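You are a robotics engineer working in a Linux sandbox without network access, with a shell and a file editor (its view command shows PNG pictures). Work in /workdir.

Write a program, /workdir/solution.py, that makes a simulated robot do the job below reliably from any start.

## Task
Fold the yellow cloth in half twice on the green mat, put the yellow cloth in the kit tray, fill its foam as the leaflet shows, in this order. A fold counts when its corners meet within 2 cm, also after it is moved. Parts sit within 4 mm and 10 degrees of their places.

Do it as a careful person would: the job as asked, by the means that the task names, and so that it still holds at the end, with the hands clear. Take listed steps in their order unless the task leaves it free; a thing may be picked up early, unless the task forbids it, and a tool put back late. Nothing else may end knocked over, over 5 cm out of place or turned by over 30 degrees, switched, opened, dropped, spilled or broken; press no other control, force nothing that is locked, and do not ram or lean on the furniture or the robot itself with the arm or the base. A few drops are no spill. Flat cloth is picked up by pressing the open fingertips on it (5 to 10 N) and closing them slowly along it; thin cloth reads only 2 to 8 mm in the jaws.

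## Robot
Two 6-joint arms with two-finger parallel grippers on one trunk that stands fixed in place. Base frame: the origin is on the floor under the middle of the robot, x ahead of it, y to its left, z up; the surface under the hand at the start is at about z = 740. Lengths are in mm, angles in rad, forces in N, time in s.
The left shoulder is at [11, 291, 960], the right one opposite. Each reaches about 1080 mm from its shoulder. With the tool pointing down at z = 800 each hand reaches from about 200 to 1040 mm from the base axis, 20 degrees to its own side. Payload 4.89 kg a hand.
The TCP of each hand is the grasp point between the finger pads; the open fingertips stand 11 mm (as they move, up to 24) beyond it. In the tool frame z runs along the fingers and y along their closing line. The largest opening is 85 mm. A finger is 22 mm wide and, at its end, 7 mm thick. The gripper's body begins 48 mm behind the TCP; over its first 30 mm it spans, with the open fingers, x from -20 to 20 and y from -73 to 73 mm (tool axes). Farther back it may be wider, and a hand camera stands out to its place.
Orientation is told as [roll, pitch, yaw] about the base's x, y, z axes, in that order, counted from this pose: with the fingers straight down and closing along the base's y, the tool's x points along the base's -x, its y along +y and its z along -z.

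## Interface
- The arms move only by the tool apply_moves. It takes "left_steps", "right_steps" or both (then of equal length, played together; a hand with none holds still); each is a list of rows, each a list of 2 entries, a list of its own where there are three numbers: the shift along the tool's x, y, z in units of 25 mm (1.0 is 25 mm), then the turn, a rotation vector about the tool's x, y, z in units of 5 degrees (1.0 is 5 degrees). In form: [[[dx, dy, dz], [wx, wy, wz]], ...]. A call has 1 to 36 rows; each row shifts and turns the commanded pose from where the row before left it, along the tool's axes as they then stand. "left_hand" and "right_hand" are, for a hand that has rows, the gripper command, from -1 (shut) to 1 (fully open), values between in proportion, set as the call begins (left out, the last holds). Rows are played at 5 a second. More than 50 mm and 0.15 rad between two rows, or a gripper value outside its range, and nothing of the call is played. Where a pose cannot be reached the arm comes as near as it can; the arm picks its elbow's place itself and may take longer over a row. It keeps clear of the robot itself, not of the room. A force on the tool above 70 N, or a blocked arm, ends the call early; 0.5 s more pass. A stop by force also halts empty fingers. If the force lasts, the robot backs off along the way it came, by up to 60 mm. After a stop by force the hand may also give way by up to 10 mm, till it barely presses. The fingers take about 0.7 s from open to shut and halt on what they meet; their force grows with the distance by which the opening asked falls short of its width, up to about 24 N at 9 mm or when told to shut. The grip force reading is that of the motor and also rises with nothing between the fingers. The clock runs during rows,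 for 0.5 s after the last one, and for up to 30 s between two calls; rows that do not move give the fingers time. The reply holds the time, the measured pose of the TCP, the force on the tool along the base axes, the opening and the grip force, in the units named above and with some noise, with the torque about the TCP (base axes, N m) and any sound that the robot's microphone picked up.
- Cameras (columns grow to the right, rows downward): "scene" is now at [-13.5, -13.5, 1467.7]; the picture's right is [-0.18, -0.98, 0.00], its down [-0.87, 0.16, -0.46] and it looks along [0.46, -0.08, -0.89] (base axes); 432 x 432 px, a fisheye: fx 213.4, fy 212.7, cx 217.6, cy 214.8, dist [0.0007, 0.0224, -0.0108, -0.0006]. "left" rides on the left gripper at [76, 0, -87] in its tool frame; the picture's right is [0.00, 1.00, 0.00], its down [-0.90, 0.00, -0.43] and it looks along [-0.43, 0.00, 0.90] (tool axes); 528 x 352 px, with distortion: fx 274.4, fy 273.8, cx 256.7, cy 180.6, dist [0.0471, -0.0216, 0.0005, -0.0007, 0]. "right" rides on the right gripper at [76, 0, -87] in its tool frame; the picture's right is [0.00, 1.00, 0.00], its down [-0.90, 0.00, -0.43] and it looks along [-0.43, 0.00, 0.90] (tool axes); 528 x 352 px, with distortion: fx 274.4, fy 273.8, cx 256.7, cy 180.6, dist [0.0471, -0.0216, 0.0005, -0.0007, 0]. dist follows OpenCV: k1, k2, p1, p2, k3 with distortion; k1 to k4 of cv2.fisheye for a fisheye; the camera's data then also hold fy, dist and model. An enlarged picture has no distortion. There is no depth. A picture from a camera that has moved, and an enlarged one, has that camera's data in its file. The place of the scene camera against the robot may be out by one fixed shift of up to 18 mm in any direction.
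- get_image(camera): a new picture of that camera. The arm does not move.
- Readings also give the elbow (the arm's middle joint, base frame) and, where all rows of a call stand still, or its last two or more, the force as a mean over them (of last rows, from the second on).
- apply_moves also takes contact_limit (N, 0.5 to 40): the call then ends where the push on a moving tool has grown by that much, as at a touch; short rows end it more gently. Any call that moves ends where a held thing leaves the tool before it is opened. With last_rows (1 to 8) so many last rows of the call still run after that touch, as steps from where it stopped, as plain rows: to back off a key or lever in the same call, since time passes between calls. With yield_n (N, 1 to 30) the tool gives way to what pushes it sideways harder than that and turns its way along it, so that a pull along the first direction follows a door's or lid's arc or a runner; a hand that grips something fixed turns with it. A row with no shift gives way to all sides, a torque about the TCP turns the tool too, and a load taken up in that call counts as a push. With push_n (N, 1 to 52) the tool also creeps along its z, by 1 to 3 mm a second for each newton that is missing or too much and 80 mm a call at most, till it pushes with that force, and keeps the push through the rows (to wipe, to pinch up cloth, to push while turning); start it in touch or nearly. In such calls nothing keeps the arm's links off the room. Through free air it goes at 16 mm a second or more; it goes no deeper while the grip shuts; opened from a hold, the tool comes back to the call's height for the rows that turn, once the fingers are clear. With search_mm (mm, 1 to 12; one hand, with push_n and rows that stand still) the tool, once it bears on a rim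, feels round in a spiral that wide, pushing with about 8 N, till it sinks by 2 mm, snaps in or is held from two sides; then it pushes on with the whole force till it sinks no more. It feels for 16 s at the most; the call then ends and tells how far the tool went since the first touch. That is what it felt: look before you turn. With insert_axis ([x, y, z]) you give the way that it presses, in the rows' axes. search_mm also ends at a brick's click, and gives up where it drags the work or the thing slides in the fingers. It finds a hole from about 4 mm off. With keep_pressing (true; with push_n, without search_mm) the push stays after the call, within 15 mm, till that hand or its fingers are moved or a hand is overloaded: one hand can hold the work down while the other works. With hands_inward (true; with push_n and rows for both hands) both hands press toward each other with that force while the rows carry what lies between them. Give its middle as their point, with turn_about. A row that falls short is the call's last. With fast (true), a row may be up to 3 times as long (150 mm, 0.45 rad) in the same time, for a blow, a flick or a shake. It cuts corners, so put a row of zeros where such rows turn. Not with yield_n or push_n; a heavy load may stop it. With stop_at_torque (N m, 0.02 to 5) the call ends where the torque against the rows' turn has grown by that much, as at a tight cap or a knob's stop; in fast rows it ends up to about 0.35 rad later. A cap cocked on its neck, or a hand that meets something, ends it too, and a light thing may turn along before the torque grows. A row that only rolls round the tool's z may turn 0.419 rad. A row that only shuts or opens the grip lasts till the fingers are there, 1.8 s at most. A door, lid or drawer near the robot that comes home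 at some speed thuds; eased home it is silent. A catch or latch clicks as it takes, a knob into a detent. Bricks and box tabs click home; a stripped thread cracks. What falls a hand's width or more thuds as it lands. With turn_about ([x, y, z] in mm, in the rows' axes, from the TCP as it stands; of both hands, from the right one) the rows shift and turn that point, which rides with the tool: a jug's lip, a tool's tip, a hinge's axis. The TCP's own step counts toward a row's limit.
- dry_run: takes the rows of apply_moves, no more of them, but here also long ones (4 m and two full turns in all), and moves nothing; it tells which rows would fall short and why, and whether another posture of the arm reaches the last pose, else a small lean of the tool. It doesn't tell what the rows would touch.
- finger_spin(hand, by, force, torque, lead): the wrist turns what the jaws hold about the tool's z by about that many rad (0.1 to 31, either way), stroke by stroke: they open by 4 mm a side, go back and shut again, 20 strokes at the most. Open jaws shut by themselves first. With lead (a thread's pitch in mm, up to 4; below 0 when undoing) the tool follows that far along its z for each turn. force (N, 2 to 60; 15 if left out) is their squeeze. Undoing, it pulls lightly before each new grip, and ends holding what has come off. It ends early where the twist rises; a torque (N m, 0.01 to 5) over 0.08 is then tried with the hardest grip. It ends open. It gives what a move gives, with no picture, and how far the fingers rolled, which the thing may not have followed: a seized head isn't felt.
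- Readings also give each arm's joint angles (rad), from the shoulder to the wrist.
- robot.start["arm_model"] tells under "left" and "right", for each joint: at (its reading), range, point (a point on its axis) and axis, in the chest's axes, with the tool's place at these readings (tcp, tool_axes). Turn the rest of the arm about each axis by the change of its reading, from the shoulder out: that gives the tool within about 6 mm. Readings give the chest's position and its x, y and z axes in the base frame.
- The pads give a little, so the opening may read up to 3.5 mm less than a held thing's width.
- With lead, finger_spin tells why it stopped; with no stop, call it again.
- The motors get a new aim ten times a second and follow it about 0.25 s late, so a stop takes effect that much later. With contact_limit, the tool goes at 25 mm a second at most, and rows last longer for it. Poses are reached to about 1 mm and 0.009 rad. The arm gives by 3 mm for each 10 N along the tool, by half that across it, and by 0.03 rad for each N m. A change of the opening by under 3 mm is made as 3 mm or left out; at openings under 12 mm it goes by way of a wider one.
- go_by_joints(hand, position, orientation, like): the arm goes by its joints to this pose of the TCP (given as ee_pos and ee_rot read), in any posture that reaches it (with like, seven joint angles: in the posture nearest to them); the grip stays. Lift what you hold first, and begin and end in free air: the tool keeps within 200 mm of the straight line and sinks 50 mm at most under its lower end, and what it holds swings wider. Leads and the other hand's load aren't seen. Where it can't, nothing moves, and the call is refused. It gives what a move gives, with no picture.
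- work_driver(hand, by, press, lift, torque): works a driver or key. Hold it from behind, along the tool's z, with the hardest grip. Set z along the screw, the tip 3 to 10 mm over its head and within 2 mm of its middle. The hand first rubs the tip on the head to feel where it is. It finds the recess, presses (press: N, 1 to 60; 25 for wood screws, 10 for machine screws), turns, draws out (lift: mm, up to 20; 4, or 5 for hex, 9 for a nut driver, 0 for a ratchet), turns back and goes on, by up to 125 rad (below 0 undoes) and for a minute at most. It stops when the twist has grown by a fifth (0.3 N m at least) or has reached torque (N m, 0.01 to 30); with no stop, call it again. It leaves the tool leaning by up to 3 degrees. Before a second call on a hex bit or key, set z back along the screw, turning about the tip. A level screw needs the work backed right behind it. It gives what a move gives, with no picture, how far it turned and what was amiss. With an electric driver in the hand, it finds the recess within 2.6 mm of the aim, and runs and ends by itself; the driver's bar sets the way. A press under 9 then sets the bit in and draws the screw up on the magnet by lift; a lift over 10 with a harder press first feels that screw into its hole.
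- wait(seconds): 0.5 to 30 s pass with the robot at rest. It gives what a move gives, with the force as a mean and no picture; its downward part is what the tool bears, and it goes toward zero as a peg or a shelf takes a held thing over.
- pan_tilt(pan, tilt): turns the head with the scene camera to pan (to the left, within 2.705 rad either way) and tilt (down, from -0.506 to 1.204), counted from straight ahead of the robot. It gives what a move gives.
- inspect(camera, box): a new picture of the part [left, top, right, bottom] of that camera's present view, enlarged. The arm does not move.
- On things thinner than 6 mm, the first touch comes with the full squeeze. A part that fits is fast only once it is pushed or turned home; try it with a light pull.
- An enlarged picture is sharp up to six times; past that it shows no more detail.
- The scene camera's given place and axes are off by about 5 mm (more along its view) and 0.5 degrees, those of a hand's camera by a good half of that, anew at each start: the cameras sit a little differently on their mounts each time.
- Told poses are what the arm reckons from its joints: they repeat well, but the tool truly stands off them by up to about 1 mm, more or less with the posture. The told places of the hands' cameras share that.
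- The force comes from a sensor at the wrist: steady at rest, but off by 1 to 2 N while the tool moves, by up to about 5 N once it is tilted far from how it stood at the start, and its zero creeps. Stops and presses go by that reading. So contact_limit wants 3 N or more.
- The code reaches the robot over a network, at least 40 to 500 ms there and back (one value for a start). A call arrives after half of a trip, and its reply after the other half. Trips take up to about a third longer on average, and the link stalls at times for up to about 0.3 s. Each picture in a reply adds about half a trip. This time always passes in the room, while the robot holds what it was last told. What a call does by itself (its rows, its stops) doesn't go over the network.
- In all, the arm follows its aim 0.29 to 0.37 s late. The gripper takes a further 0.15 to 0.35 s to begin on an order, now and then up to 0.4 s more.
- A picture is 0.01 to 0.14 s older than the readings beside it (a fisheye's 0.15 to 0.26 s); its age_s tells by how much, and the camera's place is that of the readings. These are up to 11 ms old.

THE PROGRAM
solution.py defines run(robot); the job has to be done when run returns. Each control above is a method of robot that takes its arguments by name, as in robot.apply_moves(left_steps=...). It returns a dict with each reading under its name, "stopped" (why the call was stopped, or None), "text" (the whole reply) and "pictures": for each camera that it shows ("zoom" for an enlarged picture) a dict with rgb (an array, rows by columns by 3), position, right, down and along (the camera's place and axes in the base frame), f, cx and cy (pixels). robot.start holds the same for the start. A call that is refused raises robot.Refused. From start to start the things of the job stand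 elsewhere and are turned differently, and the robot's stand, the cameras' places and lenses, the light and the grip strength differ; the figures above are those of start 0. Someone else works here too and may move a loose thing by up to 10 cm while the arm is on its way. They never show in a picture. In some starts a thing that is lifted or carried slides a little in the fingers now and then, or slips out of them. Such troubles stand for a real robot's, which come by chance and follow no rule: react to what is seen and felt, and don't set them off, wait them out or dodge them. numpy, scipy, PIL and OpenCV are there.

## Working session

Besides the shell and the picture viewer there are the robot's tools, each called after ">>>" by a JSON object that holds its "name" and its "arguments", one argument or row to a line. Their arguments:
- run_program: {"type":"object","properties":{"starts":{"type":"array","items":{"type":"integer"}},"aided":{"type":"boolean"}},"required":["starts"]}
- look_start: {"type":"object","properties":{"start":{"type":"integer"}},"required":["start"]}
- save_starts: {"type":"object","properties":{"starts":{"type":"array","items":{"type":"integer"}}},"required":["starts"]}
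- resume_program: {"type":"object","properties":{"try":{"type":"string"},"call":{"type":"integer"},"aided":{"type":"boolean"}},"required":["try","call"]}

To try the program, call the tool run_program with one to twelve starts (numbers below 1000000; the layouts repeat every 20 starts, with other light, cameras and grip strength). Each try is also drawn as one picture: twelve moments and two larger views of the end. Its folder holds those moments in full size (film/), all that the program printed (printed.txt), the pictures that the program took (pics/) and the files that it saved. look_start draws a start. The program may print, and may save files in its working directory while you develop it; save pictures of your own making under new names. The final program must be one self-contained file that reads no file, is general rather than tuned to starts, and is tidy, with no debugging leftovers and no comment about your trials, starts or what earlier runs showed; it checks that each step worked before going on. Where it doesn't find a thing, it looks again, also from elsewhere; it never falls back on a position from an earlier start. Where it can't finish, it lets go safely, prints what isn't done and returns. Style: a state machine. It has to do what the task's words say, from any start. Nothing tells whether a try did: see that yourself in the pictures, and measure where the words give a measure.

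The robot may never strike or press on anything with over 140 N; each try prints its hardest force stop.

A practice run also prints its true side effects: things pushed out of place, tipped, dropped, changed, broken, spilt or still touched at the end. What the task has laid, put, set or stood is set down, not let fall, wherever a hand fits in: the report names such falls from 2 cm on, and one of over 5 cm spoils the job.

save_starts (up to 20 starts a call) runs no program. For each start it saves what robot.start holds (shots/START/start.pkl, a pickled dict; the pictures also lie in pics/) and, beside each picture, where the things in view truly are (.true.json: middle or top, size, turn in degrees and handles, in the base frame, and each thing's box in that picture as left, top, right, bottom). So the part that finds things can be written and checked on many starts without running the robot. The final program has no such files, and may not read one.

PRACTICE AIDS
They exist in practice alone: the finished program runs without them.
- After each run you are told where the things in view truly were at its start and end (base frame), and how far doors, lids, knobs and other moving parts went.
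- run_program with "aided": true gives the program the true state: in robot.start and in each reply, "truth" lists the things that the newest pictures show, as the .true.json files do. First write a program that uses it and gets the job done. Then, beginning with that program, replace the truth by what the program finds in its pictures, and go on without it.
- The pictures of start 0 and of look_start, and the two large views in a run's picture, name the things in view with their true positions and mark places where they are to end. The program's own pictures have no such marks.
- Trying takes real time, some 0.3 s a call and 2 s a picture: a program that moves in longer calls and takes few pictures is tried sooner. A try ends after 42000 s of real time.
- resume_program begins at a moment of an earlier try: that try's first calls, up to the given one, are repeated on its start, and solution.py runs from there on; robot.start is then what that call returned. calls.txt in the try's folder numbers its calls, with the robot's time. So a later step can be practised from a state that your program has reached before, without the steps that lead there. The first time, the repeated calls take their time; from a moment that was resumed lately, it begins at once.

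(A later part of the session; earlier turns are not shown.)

```bash
cd /workdir && ls && wc -l src/*.py && cat src/10_geometry.py src/20_motion.py
```

```text
data
dev
pics
runs
shots
solution.py
src
start0
view
  121 src/10_geometry.py
  184 src/20_motion.py
  170 src/30_eyes.py
  301 src/40_cloth.py
  776 total
"""Fold the yellow cloth twice, lay it in the kit tray and fill the tray's foam.

Lengths are in mm and angles in degrees. A pose is (tip, axes): the point between
the shut fingertips and the tool's axes, both in the base frame.
"""
from collections import Counter, namedtuple
from contextlib import suppress
from itertools import product

import cv2
import numpy as np
from scipy.optimize import least_squares
from scipy.spatial.transform import Rotation

HANDS = ("left", "right")
SIDE = {"left": 1.0, "right": -1.0}
UP = np.array([0.0, 0.0, 1.0])
TOOL_DOWN = np.diag([-1.0, 1.0, -1.0])
FULL_OPEN = 85.0
TIP = 24.0              # shut fingertips beyond the TCP
ROW_TIME = 0.2
MAX_ROWS = 36
STILL = [[0, 0, 0], [0, 0, 0]]
STIFFNESS = 3.3         # of the arm along the tool, N/mm

TABLE = 740.0
MAT = TABLE + 4
FOAM = TABLE + 30
CLOTH = 300.0           # side of the open cloth
CLEAR = TABLE + 170     # fingertips pass over everything on the table from here up


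class StepFailed(Exception):
    """A step did not work out."""


class HoldLost(StepFailed):
    """What the fingers held has left them."""


# ---------------------------------------------------------------- geometry

def vec(*values):
    return np.array(values, float)


def at(point, z):
    return vec(point[0], point[1], z)


def norm(v):
    return float(np.linalg.norm(v))


def unit(v):
    return np.asarray(v, float) / max(norm(v), 1e-9)


def heading(degrees):
    return vec(np.cos(np.radians(degrees)), np.sin(np.radians(degrees)))


def bearing(v):
    return float(np.degrees(np.arctan2(v[1], v[0])))


def left_of(v):
    return vec(-v[1], v[0])


def wrap(angle, period=360.0):
    return (angle + period / 2) % period - period / 2


def tool(yaw=0.0, pitch=0.0):
    """Tool axes; with no yaw the hand camera is on the robot's side of the fingers."""
    return Rotation.from_euler("yz", [pitch, yaw], degrees=True).as_matrix() @ TOOL_DOWN


def leaned(axes, toward, degrees):
    """Tool axes with the wrist leaned over in a level direction."""
    return Rotation.from_rotvec(at(left_of(unit(toward)), 0) * np.radians(degrees)).as_matrix() @ axes


class Frame:
    """A place on the table with a direction ahead."""

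    def __init__(self, origin, yaw):
        self.origin, self.yaw = np.asarray(origin, float), yaw
        self.ahead, self.left = heading(yaw), heading(yaw + 90)

    def point(self, ahead, left):
        return self.origin + ahead * self.ahead + left * self.left

    def moved(self, ahead, left=0.0, turn=0.0):
        return Frame(self.point(ahead, left), self.yaw + turn)

    def local(self, points):
        return (points - self.origin) @ np.stack([self.ahead, self.left], 1)


def area(outline):
    return cv2.contourArea(outline.astype(np.float32))


def centroid(outline):
    moments = cv2.moments(outline.astype(np.float32))
    return vec(moments["m10"], moments["m01"]) / moments["m00"]


def extreme(outline, direction):
    return outline[np.argmax(outline @ direction)]


def box(outline, yaw=0.0):
    """The smallest rectangle round an outline: its frame, turned nearest to yaw, and its size."""
    centre, _, angle = cv2.minAreaRect(outline.astype(np.float32))
    frame = Frame(centre, yaw + wrap(angle - yaw, 90))
    return frame, np.ptp(frame.local(outline), axis=0)


# ------------------------------------------------------------------ motion

def drawn_back(opening):
    """How far the fingertips stand behind their shut place."""
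    return 13 * (max(opening - 12, 0) / (FULL_OPEN - 12)) ** 2.15


class Body:
    """Where the arms' links are for a pose of the tool."""

    def __init__(self, start):
        model = start["arm_model"]
        self.base = {hand: vec(*model[hand]["point"][0]) + start["chest position"] for hand in HANDS}
        point, axis, tcp = (np.array(model["left"][key]) for key in ("point", "axis", "tcp"))
        self.upper_arm = norm(np.cross(point[3] - point[1], axis[1]))
        self.forearm = norm(point[4] - point[3])
        self.offset = abs((tcp - point[0]) @ axis[1])
        self.wrist = abs((point[6] - point[5]) @ axis[5])
        self.hand = abs((tcp - point[5]) @ axis[6]) + TIP

    def swing(self, hand, tip, axes):
        """The direction in which the arm points."""
        out = (tip - self.hand * axes[:, 2] - self.base[hand])[:2]
        return bearing(out) + SIDE[hand] * np.degrees(np.arcsin(min(1.0, self.offset / norm(out))))

    def joints(self, hand, tip, axes):
        """The three wrist joints from the hand inward, and the elbow."""
        across = at(heading(self.swing(hand, tip, axes) + 90), 0)
        top = tip - self.hand * axes[:, 2]
        middle = top - self.wrist * unit(np.cross(axes[:, 2], across))
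        inner = middle + SIDE[hand] * self.offset * across
        span = inner - self.base[hand]
        along = (self.upper_arm ** 2 - self.forearm ** 2 + span @ span) / (2 * norm(span))
        rise = np.sqrt(max(self.upper_arm ** 2 - along ** 2, 0.0))
        return top, middle, inner, self.base[hand] + along * unit(span) + rise * np.cross(unit(span), across)

    def numbers(self, hand, tip, axes):
        """A pose as x, y, z, the yaw within the wrist's range, and the lean toward x and y."""
        lean = unit(-axes[:2, 2]) * np.degrees(np.arccos(min(1.0, -axes[2, 2])))
        yaw = bearing(-leaned(axes, lean, -norm(lean))[:2, 0])
        swing = self.swing(hand, tip, axes)
        return vec(*tip, swing + wrap(yaw - swing), *lean)

    @staticmethod
    def pose(numbers):
        return numbers[:3], leaned(tool(numbers[3]), numbers[4:], norm(numbers[4:]))

    def reaches(self, hand, tip, axes, margin=10.0):
        span = norm(self.joints(hand, tip, axes)[2] - self.base[hand])
        twist = self.numbers(hand, tip, axes)[3] - self.swing(hand, tip, axes)
        return span < self.upper_arm + self.forearm - 3 - margin and abs(twist) < 175 - margin

    def balls(self, hand, tip, axes):
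        """Rows of x, y, z, radius that cover the arm from the elbow to the fingers."""
        top, middle, inner, elbow = self.joints(hand, tip, axes)
        links = [(tip - 190 * axes[:, 2], top - 20 * axes[:, 2]), (top, middle + 20 * unit(middle - top)),
                 (middle + 20 * unit(middle - inner), inner + 20 * unit(inner - middle)), (inner, elbow)]
        balls = [[*p, 56.0] for a, b in links for p in np.linspace(a, b, int(norm(b - a) / 25) + 2)]
        for x, y, z, radius in ((0, 0, 134, 42), (70, 0, 119, 35), (0, -48, 89, 25), (0, 48, 89, 25), (0, 0, 45, 25)):
            balls.append([*(tip + axes @ vec(x, y, -z)), radius])
        return np.array(balls)

    def gap(self, poses):
        """The least room between the two arms."""
        a, b = (self.balls(hand, *poses[hand]) for hand in HANDS)
        return (np.linalg.norm(a[:, None, :3] - b[None, :, :3], axis=2) - a[:, None, 3] - b[None, :, 3]).min()


class Arms:
    """Moves given in the base frame, played as the robot's rows. A path is a list of {hand: pose}."""

    LEAST_GAP = 8.0
    PARK = {hand: (vec(520, 340 * SIDE[hand] + 50, CLEAR + 60), tool(-40 * SIDE[hand])) for hand in HANDS}

    def __init__(self, robot):
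        self.robot = robot
        self.reading = robot.start
        self.body = Body(robot.start)

    def axes(self, hand):
        return Rotation.from_euler("xyz", self.reading[hand + "_ee_rot"]).as_matrix() @ TOOL_DOWN

    def tip(self, hand):
        return self.reading[hand + "_ee_pos"] + TIP * self.axes(hand)[:, 2]

    def poses(self):
        return {hand: (self.tip(hand), self.axes(hand)) for hand in HANDS}

    def width(self, hand):
        return self.reading[hand + "_width"]

    def squeeze(self, hand):
        return self.reading[hand + "_grasp_force"]

    def force(self, hand):
        return vec(*self.reading[hand + "_contact_force"])

    def trace(self, path, speed=220.0, turn_rate=40.0, start=None):
        """Both hands' poses row by row, from where they are along a path, eased in and out."""
        stops = [start or self.poses()]
        for poses in path:
            stops.append({**stops[-1], **poses})
        numbers = np.array([[self.body.numbers(hand, *stop[hand]) for hand in HANDS] for stop in stops])
        legs = np.diff(numbers, axis=0)
        times = np.maximum(np.linalg.norm(legs[..., :3], axis=2) / speed,
                           np.linalg.norm(legs[..., 3:], axis=2) / turn_rate).max(1) + 1e-4
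        count = 1
        while True:
            pace = np.minimum(1.0, 0.4 * np.minimum(np.arange(count) + 1, count - np.arange(count)))
            if pace.sum() * ROW_TIME >= times.sum():
                break
            count += 1
        marks = np.interp(np.cumsum(pace) / pace.sum() * times.sum(), [0, *np.cumsum(times)], range(len(stops)))
        trace = [stops[0]]
        for mark in marks:
            leg = min(int(mark), len(legs) - 1)
            trace.append(dict(zip(HANDS, map(self.body.pose, numbers[leg] + (mark - leg) * legs[leg]))))
        return trace

    def is_free(self, trace):
        gaps = [self.body.gap(poses) for poses in trace]
        return min(gaps) > min(self.LEAST_GAP, gaps[0] - 3)

    def play(self, rows, opening=None, **options):
        """Play rows. A stop is told if the call asked for one, and fails the step otherwise."""
        grips = {} if opening is None else {hand + "_hand": 2 * opening / FULL_OPEN - 1 for hand in rows}
        for first in range(0, max(map(len, rows.values())), MAX_ROWS):
            steps = {hand + "_steps": rows[hand][first:first + MAX_ROWS] for hand in rows}
            self.reading = self.robot.apply_moves(**steps, **grips, **options)
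            if "out of reach" in self.reading["text"]:
                raise StepFailed("a pose is out of reach")
            if self.reading["stopped"]:
                if "left the tool" in self.reading["stopped"]:
                    raise HoldLost(self.reading["stopped"])
                if not options:
                    raise StepFailed(self.reading["stopped"])
                break
        return self.reading["stopped"]

    @staticmethod
    def row(before, after):
        (tip, axes), (new_tip, new_axes) = before, after
        shift = axes.T @ (new_tip - tip - TIP * (new_axes - axes)[:, 2])
        turn = Rotation.from_matrix(axes.T @ new_axes).as_rotvec(degrees=True)
        return [(shift / 25).tolist(), (turn / 5).tolist()]

    def follow(self, path, speed=220.0, opening=None, **options):
        trace = self.trace(path, speed)
        if not self.is_free(trace):
            raise StepFailed("the arms are in each other's way")
        rows = {hand: [self.row(before[hand], after[hand]) for before, after in zip(trace, trace[1:])]
                for hand in HANDS if any(hand in poses for poses in path)}
        return self.play(rows, opening, **options)

    def shift(self, hands, offset, **options):
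        return self.follow([{hand: (self.tip(hand) + offset, self.axes(hand)) for hand in hands}], **options)

    def rest(self, hands, rows, opening=None, **options):
        return self.play({hand: [STILL] * rows for hand in hands}, opening, **options)

    def nudge(self, offsets, opening=None):
        """Shift each hand a little and wait for steady readings."""
        rows = {hand: [[(self.axes(hand).T @ offset / 25).tolist(), [0, 0, 0]]] + [STILL] * 2 for hand, offset in offsets.items()}
        with suppress(HoldLost):
            self.play(rows, opening)

    def can_follow(self, path, start=None, margin=0.0):
        trace = self.trace(path, start=start)
        return self.is_free(trace) and all(self.body.reaches(hand, *poses[hand], margin) for poses in trace for hand in path[-1])

    def travel(self, goals, opening=None, height=CLEAR):
        """Up, across and down to the goals, by a wider way where the arms would meet."""
        def raised(poses, aside=0.0):
            return {hand: (at(poses[hand][0] + vec(-aside, SIDE[hand] * aside, 0), max(poses[hand][0][2], height)),
                           poses[hand][1]) for hand in goals}

        now = self.poses()
        for way in ([], [raised(now, 60), raised(goals, 60)], [self.PARK]):
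            path = [raised(now), *way, raised(goals), goals]
            if self.can_follow(path):
                break
        self.follow(path, opening=opening)
```

```bash
cd /workdir && cat src/30_eyes.py && cat dev/wrap.py dev/j2.py dev/x.py dev/k5.py /tmp/t.py dev/env.py dev/fake.py
```

```text
# ----------------------------------------------------------------- cameras

def project(picture, points):
    """Pixels of base-frame points."""
    ray = np.asarray(points, float) - picture["position"]
    depth = ray @ picture["along"]
    ahead = depth > 1
    depth = np.where(ahead, depth, 1.0)
    x, y = ray @ picture["right"] / depth, ray @ picture["down"] / depth
    if picture.get("model") == "fisheye":
        radius = np.hypot(x, y) + 1e-9
        angle = np.arctan(radius)
        gain = angle * np.polyval([*picture["dist"][::-1], 1.0], angle ** 2) / radius
        x, y = x * gain, y * gain
    elif "dist" in picture:
        k1, k2, p1, p2, k3 = picture["dist"]
        r2 = np.minimum(x * x + y * y, 2.0)
        gain = np.polyval([k3, k2, k1, 1.0], r2)
        x, y = (x * gain + 2 * p1 * x * y + p2 * (r2 + 2 * x * x),
                y * gain + p1 * (r2 + 2 * y * y) + 2 * p2 * x * y)
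    column = np.where(ahead, picture["cx"] + picture["f"] * x, -1e4)
    return np.stack([column, picture["cy"] + picture.get("fy", picture["f"]) * y], -1)


def sample(picture, points):
    """The colours that a picture shows at a grid of base-frame points, and which of them it shows at all."""
    pixels = project(picture, points).astype(np.float32)
    height, width = picture["rgb"].shape[:2]
    seen = ((pixels >= 0) & (pixels <= (width - 1, height - 1))).all(-1)
    return cv2.remap(picture["rgb"].astype(np.float32), pixels, None, cv2.INTER_LINEAR), seen


class Plan:
    """A picture redrawn to scale on a level plane: rows run along x, columns along y."""

    def __init__(self, picture, centre, half, z, step=1.0):
        self.step = step
        self.origin = np.asarray(centre[:2], float) - half
        line = np.arange(int(2 * half / step) + 1) * step
        grid = np.broadcast_arrays(self.origin[0] + line[:, None], self.origin[1] + line[None, :], z)
        self.rgb, self.seen = sample(picture, np.stack(grid, -1))

    def points(self, cells):
        """Base-frame x, y of (column, row) cells."""
        return self.origin + np.asarray(cells, float).reshape(-1, 2)[:, ::-1] * self.step

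    def outlines(self, mask, least_area):
        """Outlines of a mask's patches, the largest first."""
        contours, _ = cv2.findContours(mask.astype(np.uint8), cv2.RETR_EXTERNAL, cv2.CHAIN_APPROX_NONE)
        outlines = sorted(map(self.points, contours), key=area, reverse=True)
        return [outline for outline in outlines if area(outline) > least_area]


def channels(rgb, blur=1.0):
    return cv2.split(cv2.GaussianBlur(rgb.astype(np.float32), (0, 0), blur) + 1)


def yellow(rgb):
    r, g, b = channels(rgb)
    return (r > 0.85 * g) & (r < 1.55 * g) & (b < 0.66 * g) & (g > 25)


def mat_green(rgb):
    r, g, b = channels(rgb, 2.0)
    return (g > 1.3 * r) & (g > 1.05 * b) & (g > 25)


class Eyes:
    """Pictures, those of the hand cameras corrected for how each sits on its mount."""

    CAMERA = vec(76, 0, -87 - TIP)      # from the fingertips, in the tool's axes
    SIGHT = unit(vec(-0.26, 0, 0.97))   # the middle of what it sees past the fingers

    def __init__(self, robot, arms):
        self.robot, self.arms = robot, arms
        self.mount = {hand: np.zeros(6) for hand in HANDS}

    @staticmethod
    def view_axes(picture):
        return np.stack([picture[key] for key in ("right", "down", "along")], 1)

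    def corrected(self, picture, mount):
        axes = self.view_axes(picture)
        right, down, along = (axes @ Rotation.from_rotvec(mount[3:], degrees=True).as_matrix()).T
        return dict(picture, position=picture["position"] + axes @ mount[:3], right=right, down=down, along=along)

    def picture(self, hand):
        return self.corrected(self.robot.get_image(camera=hand)["pictures"][hand], self.mount[hand])

    def look(self, hand, point, distance, yaw=0.0):
        """A picture of a point from as nearly above it as the hand reaches, with the other hand away."""
        for lean in range(0, 50, 5):
            axes = leaned(tool(yaw, 15), (self.arms.body.base[hand] - point)[:2], lean)
            tip = point - axes @ (self.CAMERA + distance * self.SIGHT)
            if self.arms.body.reaches(hand, at(tip, max(tip[2], CLEAR)), axes):
                break
        self.arms.travel({**self.arms.PARK, hand: (tip, axes)}, FULL_OPEN)
        self.arms.rest([hand], 1)
        return self.picture(hand)

    def survey(self, colour, least_area):
        """The middle of the largest patch of a colour on the table, found with the head camera."""
        self.arms.travel(self.arms.PARK)
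        for pan, tilt in ((0.0, 0.9), (0.5, 0.8), (-0.5, 0.8)):
            self.robot.pan_tilt(pan=pan, tilt=tilt)
            plan = Plan(self.robot.get_image(camera="scene")["pictures"]["scene"], vec(700, 0), 520, MAT, 2.0)
            for outline in plan.outlines(colour(plan.rgb), least_area):
                return centroid(cv2.convexHull(outline.astype(np.float32)))
        raise StepFailed(f"nothing {colour.__name__.replace('_', ' ')} is in sight")

    def find_mat(self, place):
        for shift in (vec(0, 0), vec(-40, 40), vec(40, -40)):
            plan = Plan(self.look("left", at(place + shift, MAT), 430), place, 360, MAT, 2.0)
            patches = plan.outlines(mat_green(plan.rgb), 3000)
            if patches:
                mat, size = box(np.concatenate(patches))
                if size.min() > 1.2 * CLOTH:
                    return mat
        raise StepFailed("the mat's edges are not in sight")

    def calibrate(self, hand, spot):
        """Find the mount's error that makes the mat's lines agree in pictures from several sides."""
        self.mount[hand] = np.zeros(6)
        views = []
        for yaw, pitch, height in ((-120, 0, 110), (-60, 20, 210), (0, -10, 110), (60, 10, 130)):
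            pose = at(spot, MAT + height), tool(SIDE[hand] * yaw, pitch)
            self.arms.travel({**self.arms.PARK, hand: pose}, 0, MAT + 110 if views else CLEAR)
            self.arms.rest([hand], 1)
            picture = self.picture(hand)
            plan = Plan(picture, spot, 220, MAT, 0.5)
            views.append((picture, plan.points(self.crossings(plan))))

        def on_mat(picture, points, mount):
            new = self.corrected(picture, mount)
            rays = np.insert(points, 2, MAT, 1) - picture["position"]
            rays = rays @ self.view_axes(picture) @ self.view_axes(new).T
            return (new["position"] + rays * (MAT - new["position"][2]) / rays[:, 2:])[:, :2]

        pairs = [(i, j, np.argwhere(np.linalg.norm(views[i][1][:, None] - views[j][1], axis=2) < 22))
                 for i in range(len(views)) for j in range(i)]

        def misfit(mount):
            points = [on_mat(*view, mount) for view in views]
            errors = [points[i][match[:, 0]] - points[j][match[:, 1]] for i, j, match in pairs]
            return np.concatenate([np.concatenate(errors).ravel(), mount[:3] / 15, mount[3:] / 1.5])

        fit = least_squares(misfit, least_squares(misfit, np.zeros(6), loss="soft_l1").x, loss="cauchy", f_scale=0.3)
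        DEV("calibrate", hand, fit.x.round(2).tolist(), len(fit.fun), np.sum(np.abs(fit.fun) < 0.5), np.median(np.abs(fit.fun)).round(3))
        if np.sum(np.abs(fit.fun) < 0.5) < 40:
            raise StepFailed(f"the {hand} camera sees too little of the mat")
        self.mount[hand] = fit.x

    @staticmethod
    def crossings(plan):
        """The cells where the mat's lines cross."""
        grey = np.log(plan.rgb.sum(2) + 10)
        lines = cv2.GaussianBlur(grey, (0, 0), 3)
        xx, xy, yy = (cv2.Sobel(lines, cv2.CV_32F, 2 - order, order) for order in range(3))
        peak = -(xx + yy) / 2 - np.hypot((xx - yy) / 2, xy)
        on_mat = cv2.erode(mat_green(plan.rgb).astype(np.uint8), np.ones((31, 31)), borderValue=0) > 0
        tops = (peak == cv2.dilate(peak, np.ones((81, 81)))) & on_mat
        cells = []
        for row, column in np.argwhere(tops & (peak > 0.4 * np.max(peak[tops], initial=0))):
            near = lines[row - 1:row + 2, column - 1:column + 2]
            slope = vec(near[1, 2] - near[1, 0], near[2, 1] - near[0, 1]) / 2
            bend = vec(near[1, 2] + near[1, 0], near[2, 1] + near[0, 1]) - 2 * near[1, 1]
            cells.append(vec(column, row) - slope / bend)
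        return cells




# ---- dev wrapper
import sys as _sys, os as _os, time as _time, pickle as _pickle, traceback as _tb
np.set_printoptions(precision=1,suppress=True,linewidth=200,legacy='1.25')
_LOG=None; _RES=None; SPY=None
def LOG(*a):
    print(*a,file=_LOG,flush=True)
def DEV(*a):
    a=[round(float(v),1) if isinstance(v,float) and abs(v)>1 else v for v in a]
    if SPY is None: return print(*a)
    print(SPY.n,*a,file=_RES,flush=True); LOG('##',*a)
def TRUE():
    C=SPY.corners()
    return f"{C.astype(int).tolist()} top {SPY.truth['yellow cloth']['top_z']:.0f} sp {max(norm(p-q) for p in C for q in C):.0f}".replace(', ',',') if len(C) else ''
class Spy:
    def __init__(s,r):
        s._r=r; s.start=dict(r.start); s.Refused=r.Refused; s.n=0; s.t0=_time.time(); s.truth={}; s._t(r.start); s.hist=[]; s.time=0
        if 'arm_model' not in s.start or 'left_ee_pos' not in s.start:
            s.start=dict(s.wait(seconds=0.5)); s.start['arm_model']=_pickle.load(open('/workdir/shots/0/start.pkl','rb'))['arm_model']
    def _t(s,r):
        for t in r.get('truth') or []: s.truth[t['name']+('_top' if 'top' in t else '')]=t
    def corners(s):
        return np.array(s.truth['yellow cloth']['own_corners']) if 'yellow cloth' in s.truth else np.zeros((0,3))
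    def __getattr__(s,name):
        def call(**kw):
            st=[f.name for f in _tb.extract_stack()[:-1] if f.name not in('play','follow','go','shift','rest','run','_run','<module>','call','_run_code','_run_module_as_main','main')][-3:]
            r=getattr(s._r,name)(**kw); s.n+=1; s._t(r); s.time=r.get('time',s.time)
            o={k:(len(v) if k.endswith('steps') else (round(v,2) if isinstance(v,float) else v)) for k,v in kw.items()}
            line=f"{s.n} t={s.time} r={_time.time()-s.t0:.0f} {'>'.join(st)} {name if name!='apply_moves' else ''} {str(o).replace(chr(39),'')}"
            for h in HANDS:
                if h+'_steps' in kw and h+'_ee_pos' in r:
                    line+=f"\n     {h[0]} {r[h+'_ee_pos']} {np.degrees(r[h+'_ee_rot'])} F{r[h+'_contact_force']} w{r[h+'_width']} g{r[h+'_grasp_force']}"
            if r.get('stopped'): line+='\n     STOP '+r['stopped'][:160]
            for l in r['text'].split('\n'):
                if 'sound' in l or 'heard' in l or 'reach' in l or 'search' in l or name=='dry_run': line+='\n     '+l
            if name=='apply_moves' and r.get('truth') and len(s.corners()): line+="\n     C "+TRUE()
            LOG(line)
            for p in r.get('pictures',{}).values():
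                _pickle.dump(dict(pic=p,truth=dict(s.truth),reading=s.hist[-1] if s.hist else None,where=st),open(f'p{s.n:03d}.pkl','wb'))
            if 'left_ee_pos' in r: s.hist=[{k:v for k,v in r.items() if k!='pictures'}]
            return r
        return call
def SAVE(plan,name,marks=()):
    if SPY is None: return
    o=np.clip(plan.rgb,0,255).astype(np.uint8).copy()
    for ms,col in((SPY.corners(),(255,0,0)),(marks,(0,0,255))):
        for q in ms: cv2.circle(o,tuple(int(round(v)) for v in ((np.array(q[:2])-plan.origin)/plan.step)[::-1]),5,col,2)
    cv2.imwrite(f'o{SPY.n:03d}_{name}.png',o[::-1,::-1,::-1])
SHOTS=[]
def SHOT(name):
    for h in SHOTS:
        r=SPY.inspect(camera=h,box=[137,160,377,310]); cv2.imwrite(f'o{SPY.n:03d}_{name}.png',r['pictures']['zoom']['rgb'][::-1,::-1,::-1])
_run=run
def run(robot):
    global _LOG,_RES,SPY
    _LOG=open('log.txt','w'); _RES=open('res.txt','w'); SPY=Spy(robot); LOG(_os.getcwd())
    try: _run(SPY)
    except StepFailed as e: DEV('FAILED',e)
def run(robot):
    arms=Arms(robot); eyes=Eyes(robot,arms); s=int(_os.getcwd().split('start')[-1])
    import glob
    if 'kit tray_top' not in SPY.truth: arms.travel(arms.PARK); robot.pan_tilt(pan=0,tilt=0.9); robot.get_image(camera='scene')
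    bay=vec(*SPY.truth['kit tray_top']['top'][:2]); m=bay+[95,370]
    f=sorted(glob.glob(f'/workdir/runs/*_start{s}/mount.pkl'))
    if f: eyes.mount=_pickle.load(open(f[-1],'rb'))
    else: eyes.calibrate('left',m+vec(-90,-50)); _pickle.dump(eyes.mount,open('mount.pkl','wb'))
    c=Cloth(arms,eyes,Frame(m,0)); c.place=vec(*SPY.truth['yellow cloth']['centre'][:2])
    def apart(k): C=SPY.corners(); return max(sorted(norm(p-q) for q in C)[k] for p in C)
    c.spread(); c.fold_once(); DEV('FOLD1',apart(1))
    if apart(1)>24: return
    c.fold_twice(); DEV('FOLD2',apart(3))
    if apart(3)>28: return
    c.stow(Frame(bay,0),50 if s%2 else 62); DEV('STOW',apart(3))
def RUN(): return int(_os.path.basename(_os.getcwd())[:3])
def zs(robot,h,name,box=[157,170,357,290]):
    r=robot.inspect(camera=h,box=box); cv2.imwrite(f'o{SPY.n:03d}_{name}.png',r['pictures']['zoom']['rgb'][::-1,::-1,::-1])
def snap(robot,p,name,half=35):
    q=project(robot.get_image(camera='scene')['pictures']['scene'],p)
    r=robot.inspect(camera='scene',box=[int(q[0]-half),int(q[1]-half*.7),int(q[0]+half),int(q[1]+half*.7)])
    cv2.imwrite(f'o{SPY.n:03d}_{name}.png',r['pictures']['zoom']['rgb'][...,::-1])
def setup(robot,src=None):
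    import glob
    a=Arms(robot); a.reading=robot.wait(seconds=0.5); e=Eyes(robot,a); s=int(_os.getcwd().split('start')[-1])
    f=sorted(glob.glob(f'/workdir/runs/*_start{s}/mount.pkl'))
    if f: e.mount=_pickle.load(open(f[-1],'rb'))
    robot.get_image(camera='scene'); bay=vec(*SPY.truth['kit tray_top']['top'][:2])
    c=Cloth(a,e,Frame(bay+[95,370],0)); c.place=vec(*SPY.truth['yellow cloth']['centre'][:2])
    return a,e,c,Frame(bay,0),s
def run(robot):
    a,e,c,bay,s=setup(robot); SHOTS[:]=HANDS
    c.trail=vec(0,-1); c.look(thickness=3); c.fold_twice(); c.stow(bay)
exec(open('/workdir/dev/env.py').read()); exec(open('/workdir/dev/fake.py').read())
def DEV(*a): pass
def SHOT(n): pass
def rect(c,sx,sy):
    t=np.linspace(-.5,.5,200); o=np.ones(200)/2
    return np.concatenate([np.c_[t,o],np.c_[o,-t],np.c_[-t,-o],np.c_[-o,t]])*[sx,sy]+c
for mx,my in product((675,775),(80,180)):
    print(mx,my)
    r=Fake(); a=Arms(r); a.travel(a.PARK); c=Cloth(a,None,Frame((mx,my),0)); c.look=lambda *x,**k:a.travel(a.PARK)
    try:
        for tr in (1,-1):
            c.place=c.home.origin; c.outline=rect(c.place,260,302); c.trail=vec(tr,0); c.shake_out(); c.look()
            c.outline=rect(c.place,260,302); c.trail=vec(tr,0); c.fold_once()
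        c.outline=rect(c.place,303,152); c.fold_twice(); c.outline=rect(c.place,153,151); c.stow(Frame((mx-95,my-370),0))
    except StepFailed as e:
        import traceback; print(traceback.format_exc()[-600:])
import glob,pickle,sys,os
for f in sorted(glob.glob('/workdir/src/*.py')): exec(compile(open(f).read(),f,'exec'))
np.set_printoptions(precision=2,suppress=True,linewidth=200)
def DEV(*a): print(*a)
def SAVE(*a,**k): pass
def TRUE(): return ''
def load(f): return pickle.load(open(f,'rb'))
def corr(pic,m): return Eyes.corrected(Eyes,pic,m)
def show(ims,cols=3,name='m'):
    ims=[np.clip(i,0,255).astype(np.uint8) for i in ims]; ims=[np.dstack([i]*3) if i.ndim==2 else i for i in ims]
    h=max(i.shape[0] for i in ims); w=max(i.shape[1] for i in ims); rows=-(-len(ims)//cols)
    W=np.zeros((rows*h,cols*w,3),np.uint8)
    for k,i in enumerate(ims): W[k//cols*h:k//cols*h+i.shape[0],k%cols*w:k%cols*w+i.shape[1]]=i
    cv2.imwrite(f'/workdir/view/{name}.png',W[...,::-1])
# kinematic stand-in for offline checks
class Fake:
    class Refused(Exception): pass
    def __init__(s,n=0):
        s.start=load(f'/workdir/shots/{n}/start.pkl'); s.r={k:v for k,v in s.start.items()}; s.r['stopped']=None; s.r['text']=''; s.body=Body(s.start); s.worst=1e9
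    def apply_moves(s,**kw):
        r=dict(s.r); P={h:(np.array(r[h+'_ee_pos'],float),Rotation.from_euler('xyz',r[h+'_ee_rot']).as_matrix()@TOOL_DOWN) for h in HANDS}
        n=max(len(kw.get(h+'_steps',[])) for h in HANDS); bad=set()
        for i in range(n):
            for h in HANDS:
                if h+'_steps' in kw:
                    d,w=map(np.array,kw[h+'_steps'][i]); assert norm(d)*25<=50 and np.radians(norm(w)*5)<=0.15,(d,w)
                    p,A=P[h]; P[h]=(p+A@d*25,A@Rotation.from_rotvec(w*5,degrees=True).as_matrix())
                    if not s.body.reaches(h,P[h][0]+TIP*P[h][1][:,2],P[h][1],0): bad.add(h); where=P[h][0]
        if bad:
            import traceback; print('   REACH',bad,where,[f.name+':'+str(f.lineno) for f in traceback.extract_stack()[-5:-2]])
        for h in HANDS:
            r[h+'_ee_pos']=P[h][0]; r[h+'_ee_rot']=Rotation.from_matrix(P[h][1]@TOOL_DOWN).as_euler('xyz')
            if h+'_hand' in kw: r[h+'_width']=max(3,(kw[h+'_hand']+1)/2*85)
            z=(P[h][0]+TIP*P[h][1][:,2])[2]+drawn_back(r[h+'_width']); r[h+'_contact_force']=[0,0,max(0,MAT+2.5-z)*3.3]
        s.r=r; return r
```

```bash
cd /workdir && cat src/40_cloth.py
```

```text
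# ------------------------------------------------------------------- cloth

class Pair:
    """Both hands side by side on the cloth; its frame lies midway between them."""

    def __init__(self, left, right, splay=0.0, yaws=(-90.0, 90.0)):
        self.frame = Frame((left + right) / 2, bearing(left - right) - 90)
        self.half = norm(left - right) / 2
        self.splay = dict(zip(HANDS, np.broadcast_to(splay, 2)))
        self.yaws = dict(zip(HANDS, yaws))

    def poses(self, frame, height, lean=0.0):
        """The hands about a frame, at a height over the mat, the wrists leaned back."""
        poses = {}
        for hand in HANDS:
            axes = leaned(tool(frame.yaw + self.yaws[hand]), SIDE[hand] * frame.left, self.splay[hand])
            poses[hand] = at(frame.point(0, SIDE[hand] * self.half), MAT + height), leaned(axes, -frame.ahead, lean)
        return poses

    def along(self, frame, stations):
        """The path through stations (ahead of a frame, height, lean)."""
        return [self.poses(frame.moved(ahead), height, lean) for ahead, height, lean in stations]

    def toward(self, goal, share):
        """A frame part of the way from the pair's own to another one."""
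        start = self.frame
        return Frame(start.origin + share * (goal.origin - start.origin), start.yaw + share * wrap(goal.yaw - start.yaw))

    def carried(self, goal, heights, leans):
        """The path to another frame, with the heights and leans spread evenly along it."""
        return [self.poses(self.toward(goal, share), *(np.interp(share, np.linspace(0, 1, len(values)), values)
                                                       for values in (heights, leans))) for share in np.linspace(0, 1, 9)]


def edge_point(outline, frame, left=0.0):
    """Where the outline ends straight ahead of a frame, so far to the left."""
    local = frame.local(outline)
    near = local[np.abs(local[:, 1] - left) < 6]
    if not len(near):
        raise StepFailed("the cloth has an odd shape")
    return frame.point(near[:, 0].max(), left)


def edge_direction(outline, corner, inward):
    """The way the outline runs from a corner, to the side that leads more inward."""
    start = np.roll(outline, -np.argmin(np.linalg.norm(outline - corner, axis=1)), 0)
    ways = [unit(side[np.argmax(np.linalg.norm(side - corner, axis=1) > 60)] - corner) for side in (start, start[::-1])]
    return max(ways, key=lambda way: way @ inward)


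class Cloth:
    """Opening, folding and stowing the cloth."""

    PRESS = 3.5
    FLAP = 48.0         # a pleat this far from the hem falls open again by its weight
    INSET = 13.0        # of a pinch from the side
    HELD = 0.8          # the jaws read more than this with cloth in them

    def __init__(self, arms, eyes, mat):
        self.arms, self.eyes, self.mat = arms, eyes, mat
        self.home = Frame((min(mat.origin[0] - 40, 710), max(mat.origin[1] - 75, 20)), mat.yaw)
        self.place = mat.origin
        self.outline = None
        self.wanted = {}
        self.trail = mat.ahead      # the side that trailed when it was last laid, and so lies open

    def look(self, distance=420.0, thickness=2.0):
        for _ in range(4):
            picture = self.eyes.look("left", at(self.place, MAT), distance)
            plan = Plan(picture, self.place, 260, MAT + thickness)
            outlines = plan.outlines(yellow(plan.rgb), 5000)
            if not outlines:
                self.place = self.eyes.survey(yellow, 5000)
                continue
            aim, self.place, self.outline = self.place, centroid(outlines[0]), outlines[0]
            if norm(self.place - aim) < 45:
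                DEV("look", round(area(self.outline)), box(self.outline)[1].round(), box(self.outline)[0].yaw, TRUE())
                SAVE(plan, "look")
                return
        raise StepFailed("the cloth is not in full view")

    def check_hold(self, hands=HANDS):
        if not all(self.HELD < self.arms.width(hand) < 14 for hand in hands):
            raise StepFailed("the cloth is not in the fingers")

    def bear(self, hands, opening, next_opening):
        """Close the fingertips a little and even out their press on the cloth; tells how far off it is then."""
        def excess(hand):
            return self.arms.force(hand)[2] - self.wanted[hand]

        growth = drawn_back(opening) - drawn_back(next_opening)
        self.arms.nudge({hand: (growth + excess(hand) / STIFFNESS) * UP for hand in hands}, next_opening)
        return max(abs(excess(hand)) for hand in hands)

    def press(self, poses, opening, force=PRESS, height=MAT + 110):
        """Set the open fingertips on the cloth."""
        self.arms.travel({hand: (tip + 30 * UP, axes) for hand, (tip, axes) in poses.items()}, opening, height)
        self.arms.rest(poses, 2)
        self.wanted.update({hand: self.arms.force(hand)[2] + force for hand in poses})
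        self.arms.follow([{hand: (tip - drawn_back(opening) * UP, axes) for hand, (tip, axes) in poses.items()}], speed=100)
        if not any(self.bear(poses, opening, opening) < 1 for _ in range(14)):
            raise StepFailed("the fingertips do not rest on the cloth")
        DEV("  pressed", {h: round(self.arms.tip(h)[2] - MAT + drawn_back(opening), 1) for h in poses})

    def tighten(self, hands):
        """Jaws that have halted on loose cloth squeeze fully only on a new order."""
        slack = [hand for hand in hands if self.arms.squeeze(hand) < 15]
        if slack:
            self.arms.rest(slack, 1, 3.1)
            self.arms.rest(slack, 1, 0)

    def shut(self, hands):
        self.arms.rest(hands, 1, 0)
        self.tighten(hands)

    def close(self, hands, opening):
        """Close the pressed fingertips step by step; tells which hands caught nothing."""
        openings = [*np.linspace(opening, 14, round((opening - 14) / 9) + 1), 0]
        for before, after in zip(openings, openings[1:]):
            self.bear(hands, before, after)
        self.tighten(hands)
        DEV("  take", {h: (self.arms.width(h), self.arms.squeeze(h)) for h in hands}, TRUE())
        return [hand for hand in hands if self.arms.width(hand) < self.HELD]

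    def pinch(self, poses, openings, force=PRESS, height=MAT + 110):
        """Pinch up the top layer; a hand that misses tries the next opening."""
        for opening in openings:
            self.press(poses, opening, force, height)
            poses = {hand: poses[hand] for hand in self.close(poses, opening)}
            if not poses:
                return
        raise StepFailed("the fingers did not catch the cloth")

    def let_go(self, hands=HANDS):
        """Open the jaws at once, so that the pleat in them springs out, and leave upward."""
        self.arms.rest(hands, 5, 70)
        self.arms.shift(hands, 50 * UP, speed=120)

    def set_down(self):
        """Lay whatever the fingers still hold on the mat, trailing, and let it go."""
        hands = [hand for hand in HANDS if self.HELD < self.arms.width(hand) < 14]
        if hands:
            middle = np.mean([self.arms.tip(hand) for hand in hands], 0)
            onward = 1 if middle[0] < self.home.origin[0] else -1
            self.arms.shift(HANDS, at(self.home.point(110 * onward, 0), MAT + 25) - middle, speed=120)
            self.place, self.trail = self.home.origin, -onward * self.home.ahead
        self.let_go()

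    def corners(self, outward, fan=45.0):
        return [extreme(self.outline, heading(outward + turn)) for turn in (fan, -fan)]

    def draw_near(self):
        """Drag the cloth by its near end toward the robot, till both hands reach its far end."""
        way = unit(vec(200, 0) - self.place)
        near = self.outline[self.outline @ way > (self.outline @ way).max() - 70].mean(0) - 8 * way
        ends = list(zip(HANDS, self.corners(0)))
        pull = next((pull for pull in range(0, 250, 10)
                     if all(self.arms.body.reaches(hand, at(end + pull * way, MAT + 130), tool()) for hand, end in ends)), 250) + 40
        self.pinch({"left": (at(near, MAT + 8), tool())}, (60, 70, 80))
        self.arms.follow([{"left": (at(near + run * way, MAT + 17), tool())} for run in (0, pull)], speed=140)
        self.let_go(["left"])
        self.place, self.trail = self.place + pull * way, -way

    def open_end(self):
        """The middle of the edge that trailed, facing outward, and that edge's length."""
        left, right = self.corners(box(self.outline, bearing(self.trail))[0].yaw)
        return Frame((left + right) / 2, bearing(left - right) - 90), norm(left - right)

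    def lies_open(self):
        """Whether the cloth lies at its full width; the tuck at the end that was held falls out later."""
        end, length = self.open_end()
        ahead, left = end.local(self.outline).T
        if length < CLOTH - 8 or ahead.max() > 9 or ahead.min() > -0.8 * CLOTH:
            return False
        DEV("  widths", length, [round(np.ptp(left[np.abs(ahead + share * CLOTH) < 3])) for share in (0.1, 0.25, 0.5, 0.7)])
        return all(abs(np.ptp(left[np.abs(ahead + share * CLOTH) < 3]) - CLOTH) < 6 for share in (0.25, 0.5, 0.7))

    def lift_plans(self, corners):
        """Ways to take two corners and hang the cloth over the mat: (grips, pair, direction to lay it, path)."""
        for ends, yaws in product(sorted((corners, corners[::-1]), key=lambda ends: -ends[0][1]),
                                  ((-90, 90), (90, 90), (-90, -90))):
            inward = unit(self.place - (ends[0] + ends[1]) / 2)
            sides = [edge_direction(self.outline, corner, inward) for corner in ends]
            spots = [corner + self.FLAP * side + self.INSET * left_of(side) * np.sign(left_of(side) @ (self.place - corner))
                     for corner, side in zip(ends, sides)]
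            pair = Pair(*spots, np.interp(norm(spots[0] - spots[1]), (80, 180), (14, 0)), yaws)
            onward = -np.sign(pair.frame.ahead @ inward)
            grips = {hand: (at(spot, MAT + 4), leaned(tool(bearing(-onward * side) + pair.yaws[hand]),
                                                      SIDE[hand] * pair.frame.left, pair.splay[hand]))
                     for hand, spot, side in zip(HANDS, spots, sides)}
            start = {hand: (tip + 60 * UP, axes) for hand, (tip, axes) in grips.items()}
            pair.frame = pair.frame.moved(-40 * onward)
            path = pair.carried(self.home.moved(-150 * onward), (120, 215, 275, 290), (0, 0 if onward > 0 else 22))
            if self.arms.body.gap(start) > 2 * self.arms.LEAST_GAP and self.arms.can_follow(path, start, 10):
                yield grips, pair, onward, path

    def shake_out(self, crosswise=False):
        """Lift the cloth by the ends of its fullest edge, let it hang taut and lay it down trailing."""
        yaw = box(self.outline, bearing(self.trail))[0].yaw
        edges = [self.corners(yaw + turn, 50) for turn in (0, 90, -90, 180)]
        if not crosswise:
            edges = edges[:1]
        else:
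            edges.sort(key=lambda edge: abs(norm(np.subtract(*edge)) - CLOTH))
        plan = next((plan for edge in edges for plan in self.lift_plans(edge)), None)
        if plan is None:
            return self.draw_near()
        grips, pair, onward, path = plan
        DEV("  edges", [round(norm(np.subtract(*e))) for e in edges], [g[0] for g in grips.values()], pair.yaws)
        self.pinch(grips, (50, 56, 62))
        self.arms.follow(path)
        hang, lean = self.home.moved(-150 * onward), 0 if onward > 0 else 22
        pair.half, pair.splay = 145, dict.fromkeys(HANDS, 0)
        self.arms.follow([pair.poses(hang, 290, lean)], speed=20, contact_limit=3)
        pair.half = norm(self.arms.tip("left") - self.arms.tip("right")) / 2 - 1
        DEV("  gap", round(2 * pair.half + 2), onward, [self.arms.width(h) for h in HANDS], TRUE())
        self.arms.follow([pair.poses(hang.moved(onward * run), height, lean if height > 180 else 0) for run, height in
                          ((-15, 255), (30, 212), (160, 75), (220, 24), (250, 10))], speed=150)
        self.arms.rest(HANDS, 4, 26)
        self.arms.follow([pair.poses(hang.moved(onward * run), height) for run, height in ((295, 16), (295, 60))], speed=90)
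        self.place, self.trail = self.home.origin, -onward * self.home.ahead

    def spread(self):
        for _ in range(7):
            self.look()
            if self.lies_open():
                return
            try:
                self.shake_out()
            except HoldLost as e:
                DEV("LOST", e)
                self.set_down()
        raise StepFailed("the cloth does not lie open")

    def lay_folded(self, pair, goal):
        """Lift the pinched line till both halves hang together, lay them down trailing and leave the fold at the goal."""
        self.arms.follow([pair.poses(pair.frame, 20), pair.poses(pair.frame, 175, 10)], speed=110)
        self.arms.follow(pair.carried(goal.moved(235), (175, 147), (10, 30)), speed=150)
        self.arms.rest(HANDS, 2)
        DEV("  hangs", [self.arms.width(h) for h in HANDS], self.arms.tip("right"), TRUE())
        self.check_hold()
        self.arms.follow(pair.along(goal, ((230, 137, 30), (180, 128, 30), (140, 118, 30), (100, 106, 30), (75, 92, 30),
                                           (45, 60, 30), (27, 25, 28), (16, 10, 25), (0, 8, 22))), speed=90)
        self.arms.rest(HANDS, 1, 20)
        self.arms.follow([pair.poses(goal.moved(-28), 60, 22)], speed=100)
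        self.place, self.trail = goal.point(60, 0), goal.ahead

    def fold_once(self):
        middles = [self.open_end()[0].moved(-CLOTH / 2, 0, turn) for turn in (90, -90)]
        ends = [edge_point(self.outline, middle) - 12 * middle.ahead for middle in middles]
        pair = Pair(*sorted(ends, key=lambda end: -end[1]), yaws=(90, 90))
        self.pinch(pair.poses(pair.frame, 2), (39, 42, 45), 5)
        self.lay_folded(pair, Frame((self.mat.origin[0] - 42, max(self.mat.origin[1] + 20, 185)), self.mat.yaw - 90))
        self.look(thickness=3)

    def fold_twice(self):
        """A pinch takes one layer only, so at the open edge the top one is creased and slid aside to bare the lower."""
        middle = self.open_end()[0]
        hems, fold = edge_point(self.outline, middle), edge_point(self.outline, middle.moved(0, 0, 180))
        out, axes = middle.ahead, tool(middle.yaw + 180)
        self.arms.travel(self.arms.PARK)
        self.press({"right": (at(hems - 14 * out, MAT + 3), axes)}, 39, 4)
        self.arms.nudge({"right": at(-26 * out, 0)})
        self.close(["right"], 39)
        self.arms.rest(["right"], 1, 39)
        self.arms.follow([{"right": (at(hems - inset * out, MAT + 30), axes)} for inset in (38, 7)])
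        pair = Pair(fold + 22 * out, hems - 7 * out, splay=(2, 0))
        self.pinch(pair.poses(pair.frame, 2), (40, 42, 44), 6.5)
        SHOT("inner")
        self.lay_folded(pair, Frame((self.mat.origin[0] - 145, max(self.mat.origin[1] - 120, 20)), self.mat.yaw))
        self.look(300, 8)

    def stow(self, bay):
        """Scoop the folded cloth up by its second fold and draw it over the foam into the tray."""
        frame = box(self.outline, bearing(-self.trail))[0]
        right, left = (frame.local(corner)[1] for corner in self.corners(frame.yaw, 60))
        pair = Pair(edge_point(self.outline, frame, left + 19), edge_point(self.outline, frame, right - 14), (9, -5))
        opening = 32
        poses = {hand: (tip + opening / 2 * axes[:, 1] * np.sign(axes[2, 1]), axes)
                 for hand, (tip, axes) in pair.poses(pair.frame.moved(-10), 6.2, 35).items()}
        self.arms.travel({hand: (tip + 30 * UP, axes) for hand, (tip, axes) in poses.items()}, opening, MAT + 110)
        self.arms.follow([poses], speed=60)
        self.arms.shift(HANDS, at(15 * pair.frame.ahead, 0), speed=25)
        self.shut(HANDS)
        SHOT("shut")
        DEV("  shut", [self.arms.width(h) for h in HANDS], TRUE())
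        self.check_hold()
        lift = pair.poses(pair.frame.moved(30), 50, 30)
        pair.frame = pair.frame.moved(80)
        self.arms.follow([lift, *pair.carried(bay.moved(170), (170, 195, 195, 178), (20, 40))], speed=120)
        self.arms.rest(HANDS, 2)
        DEV("  hangs", [self.arms.width(h) for h in HANDS], self.arms.tip("right"), TRUE())
        self.arms.follow(pair.along(bay, ((170, 163, 40), (130, 153, 40), (98, 138, 38), (65, 108, 35), (0, 50, 25),
                                          (-35, 24, 12), (-50, 9, 4), (-64, 8, 0))), speed=70)
        DEV("  laid", [self.arms.force(h) for h in HANDS], TRUE())
        self.arms.rest(HANDS, 1, 18)
        self.arms.shift(HANDS, 50 * UP, speed=60)
        self.place, self.trail = bay.origin, bay.ahead
        self.look(300, 8)
```

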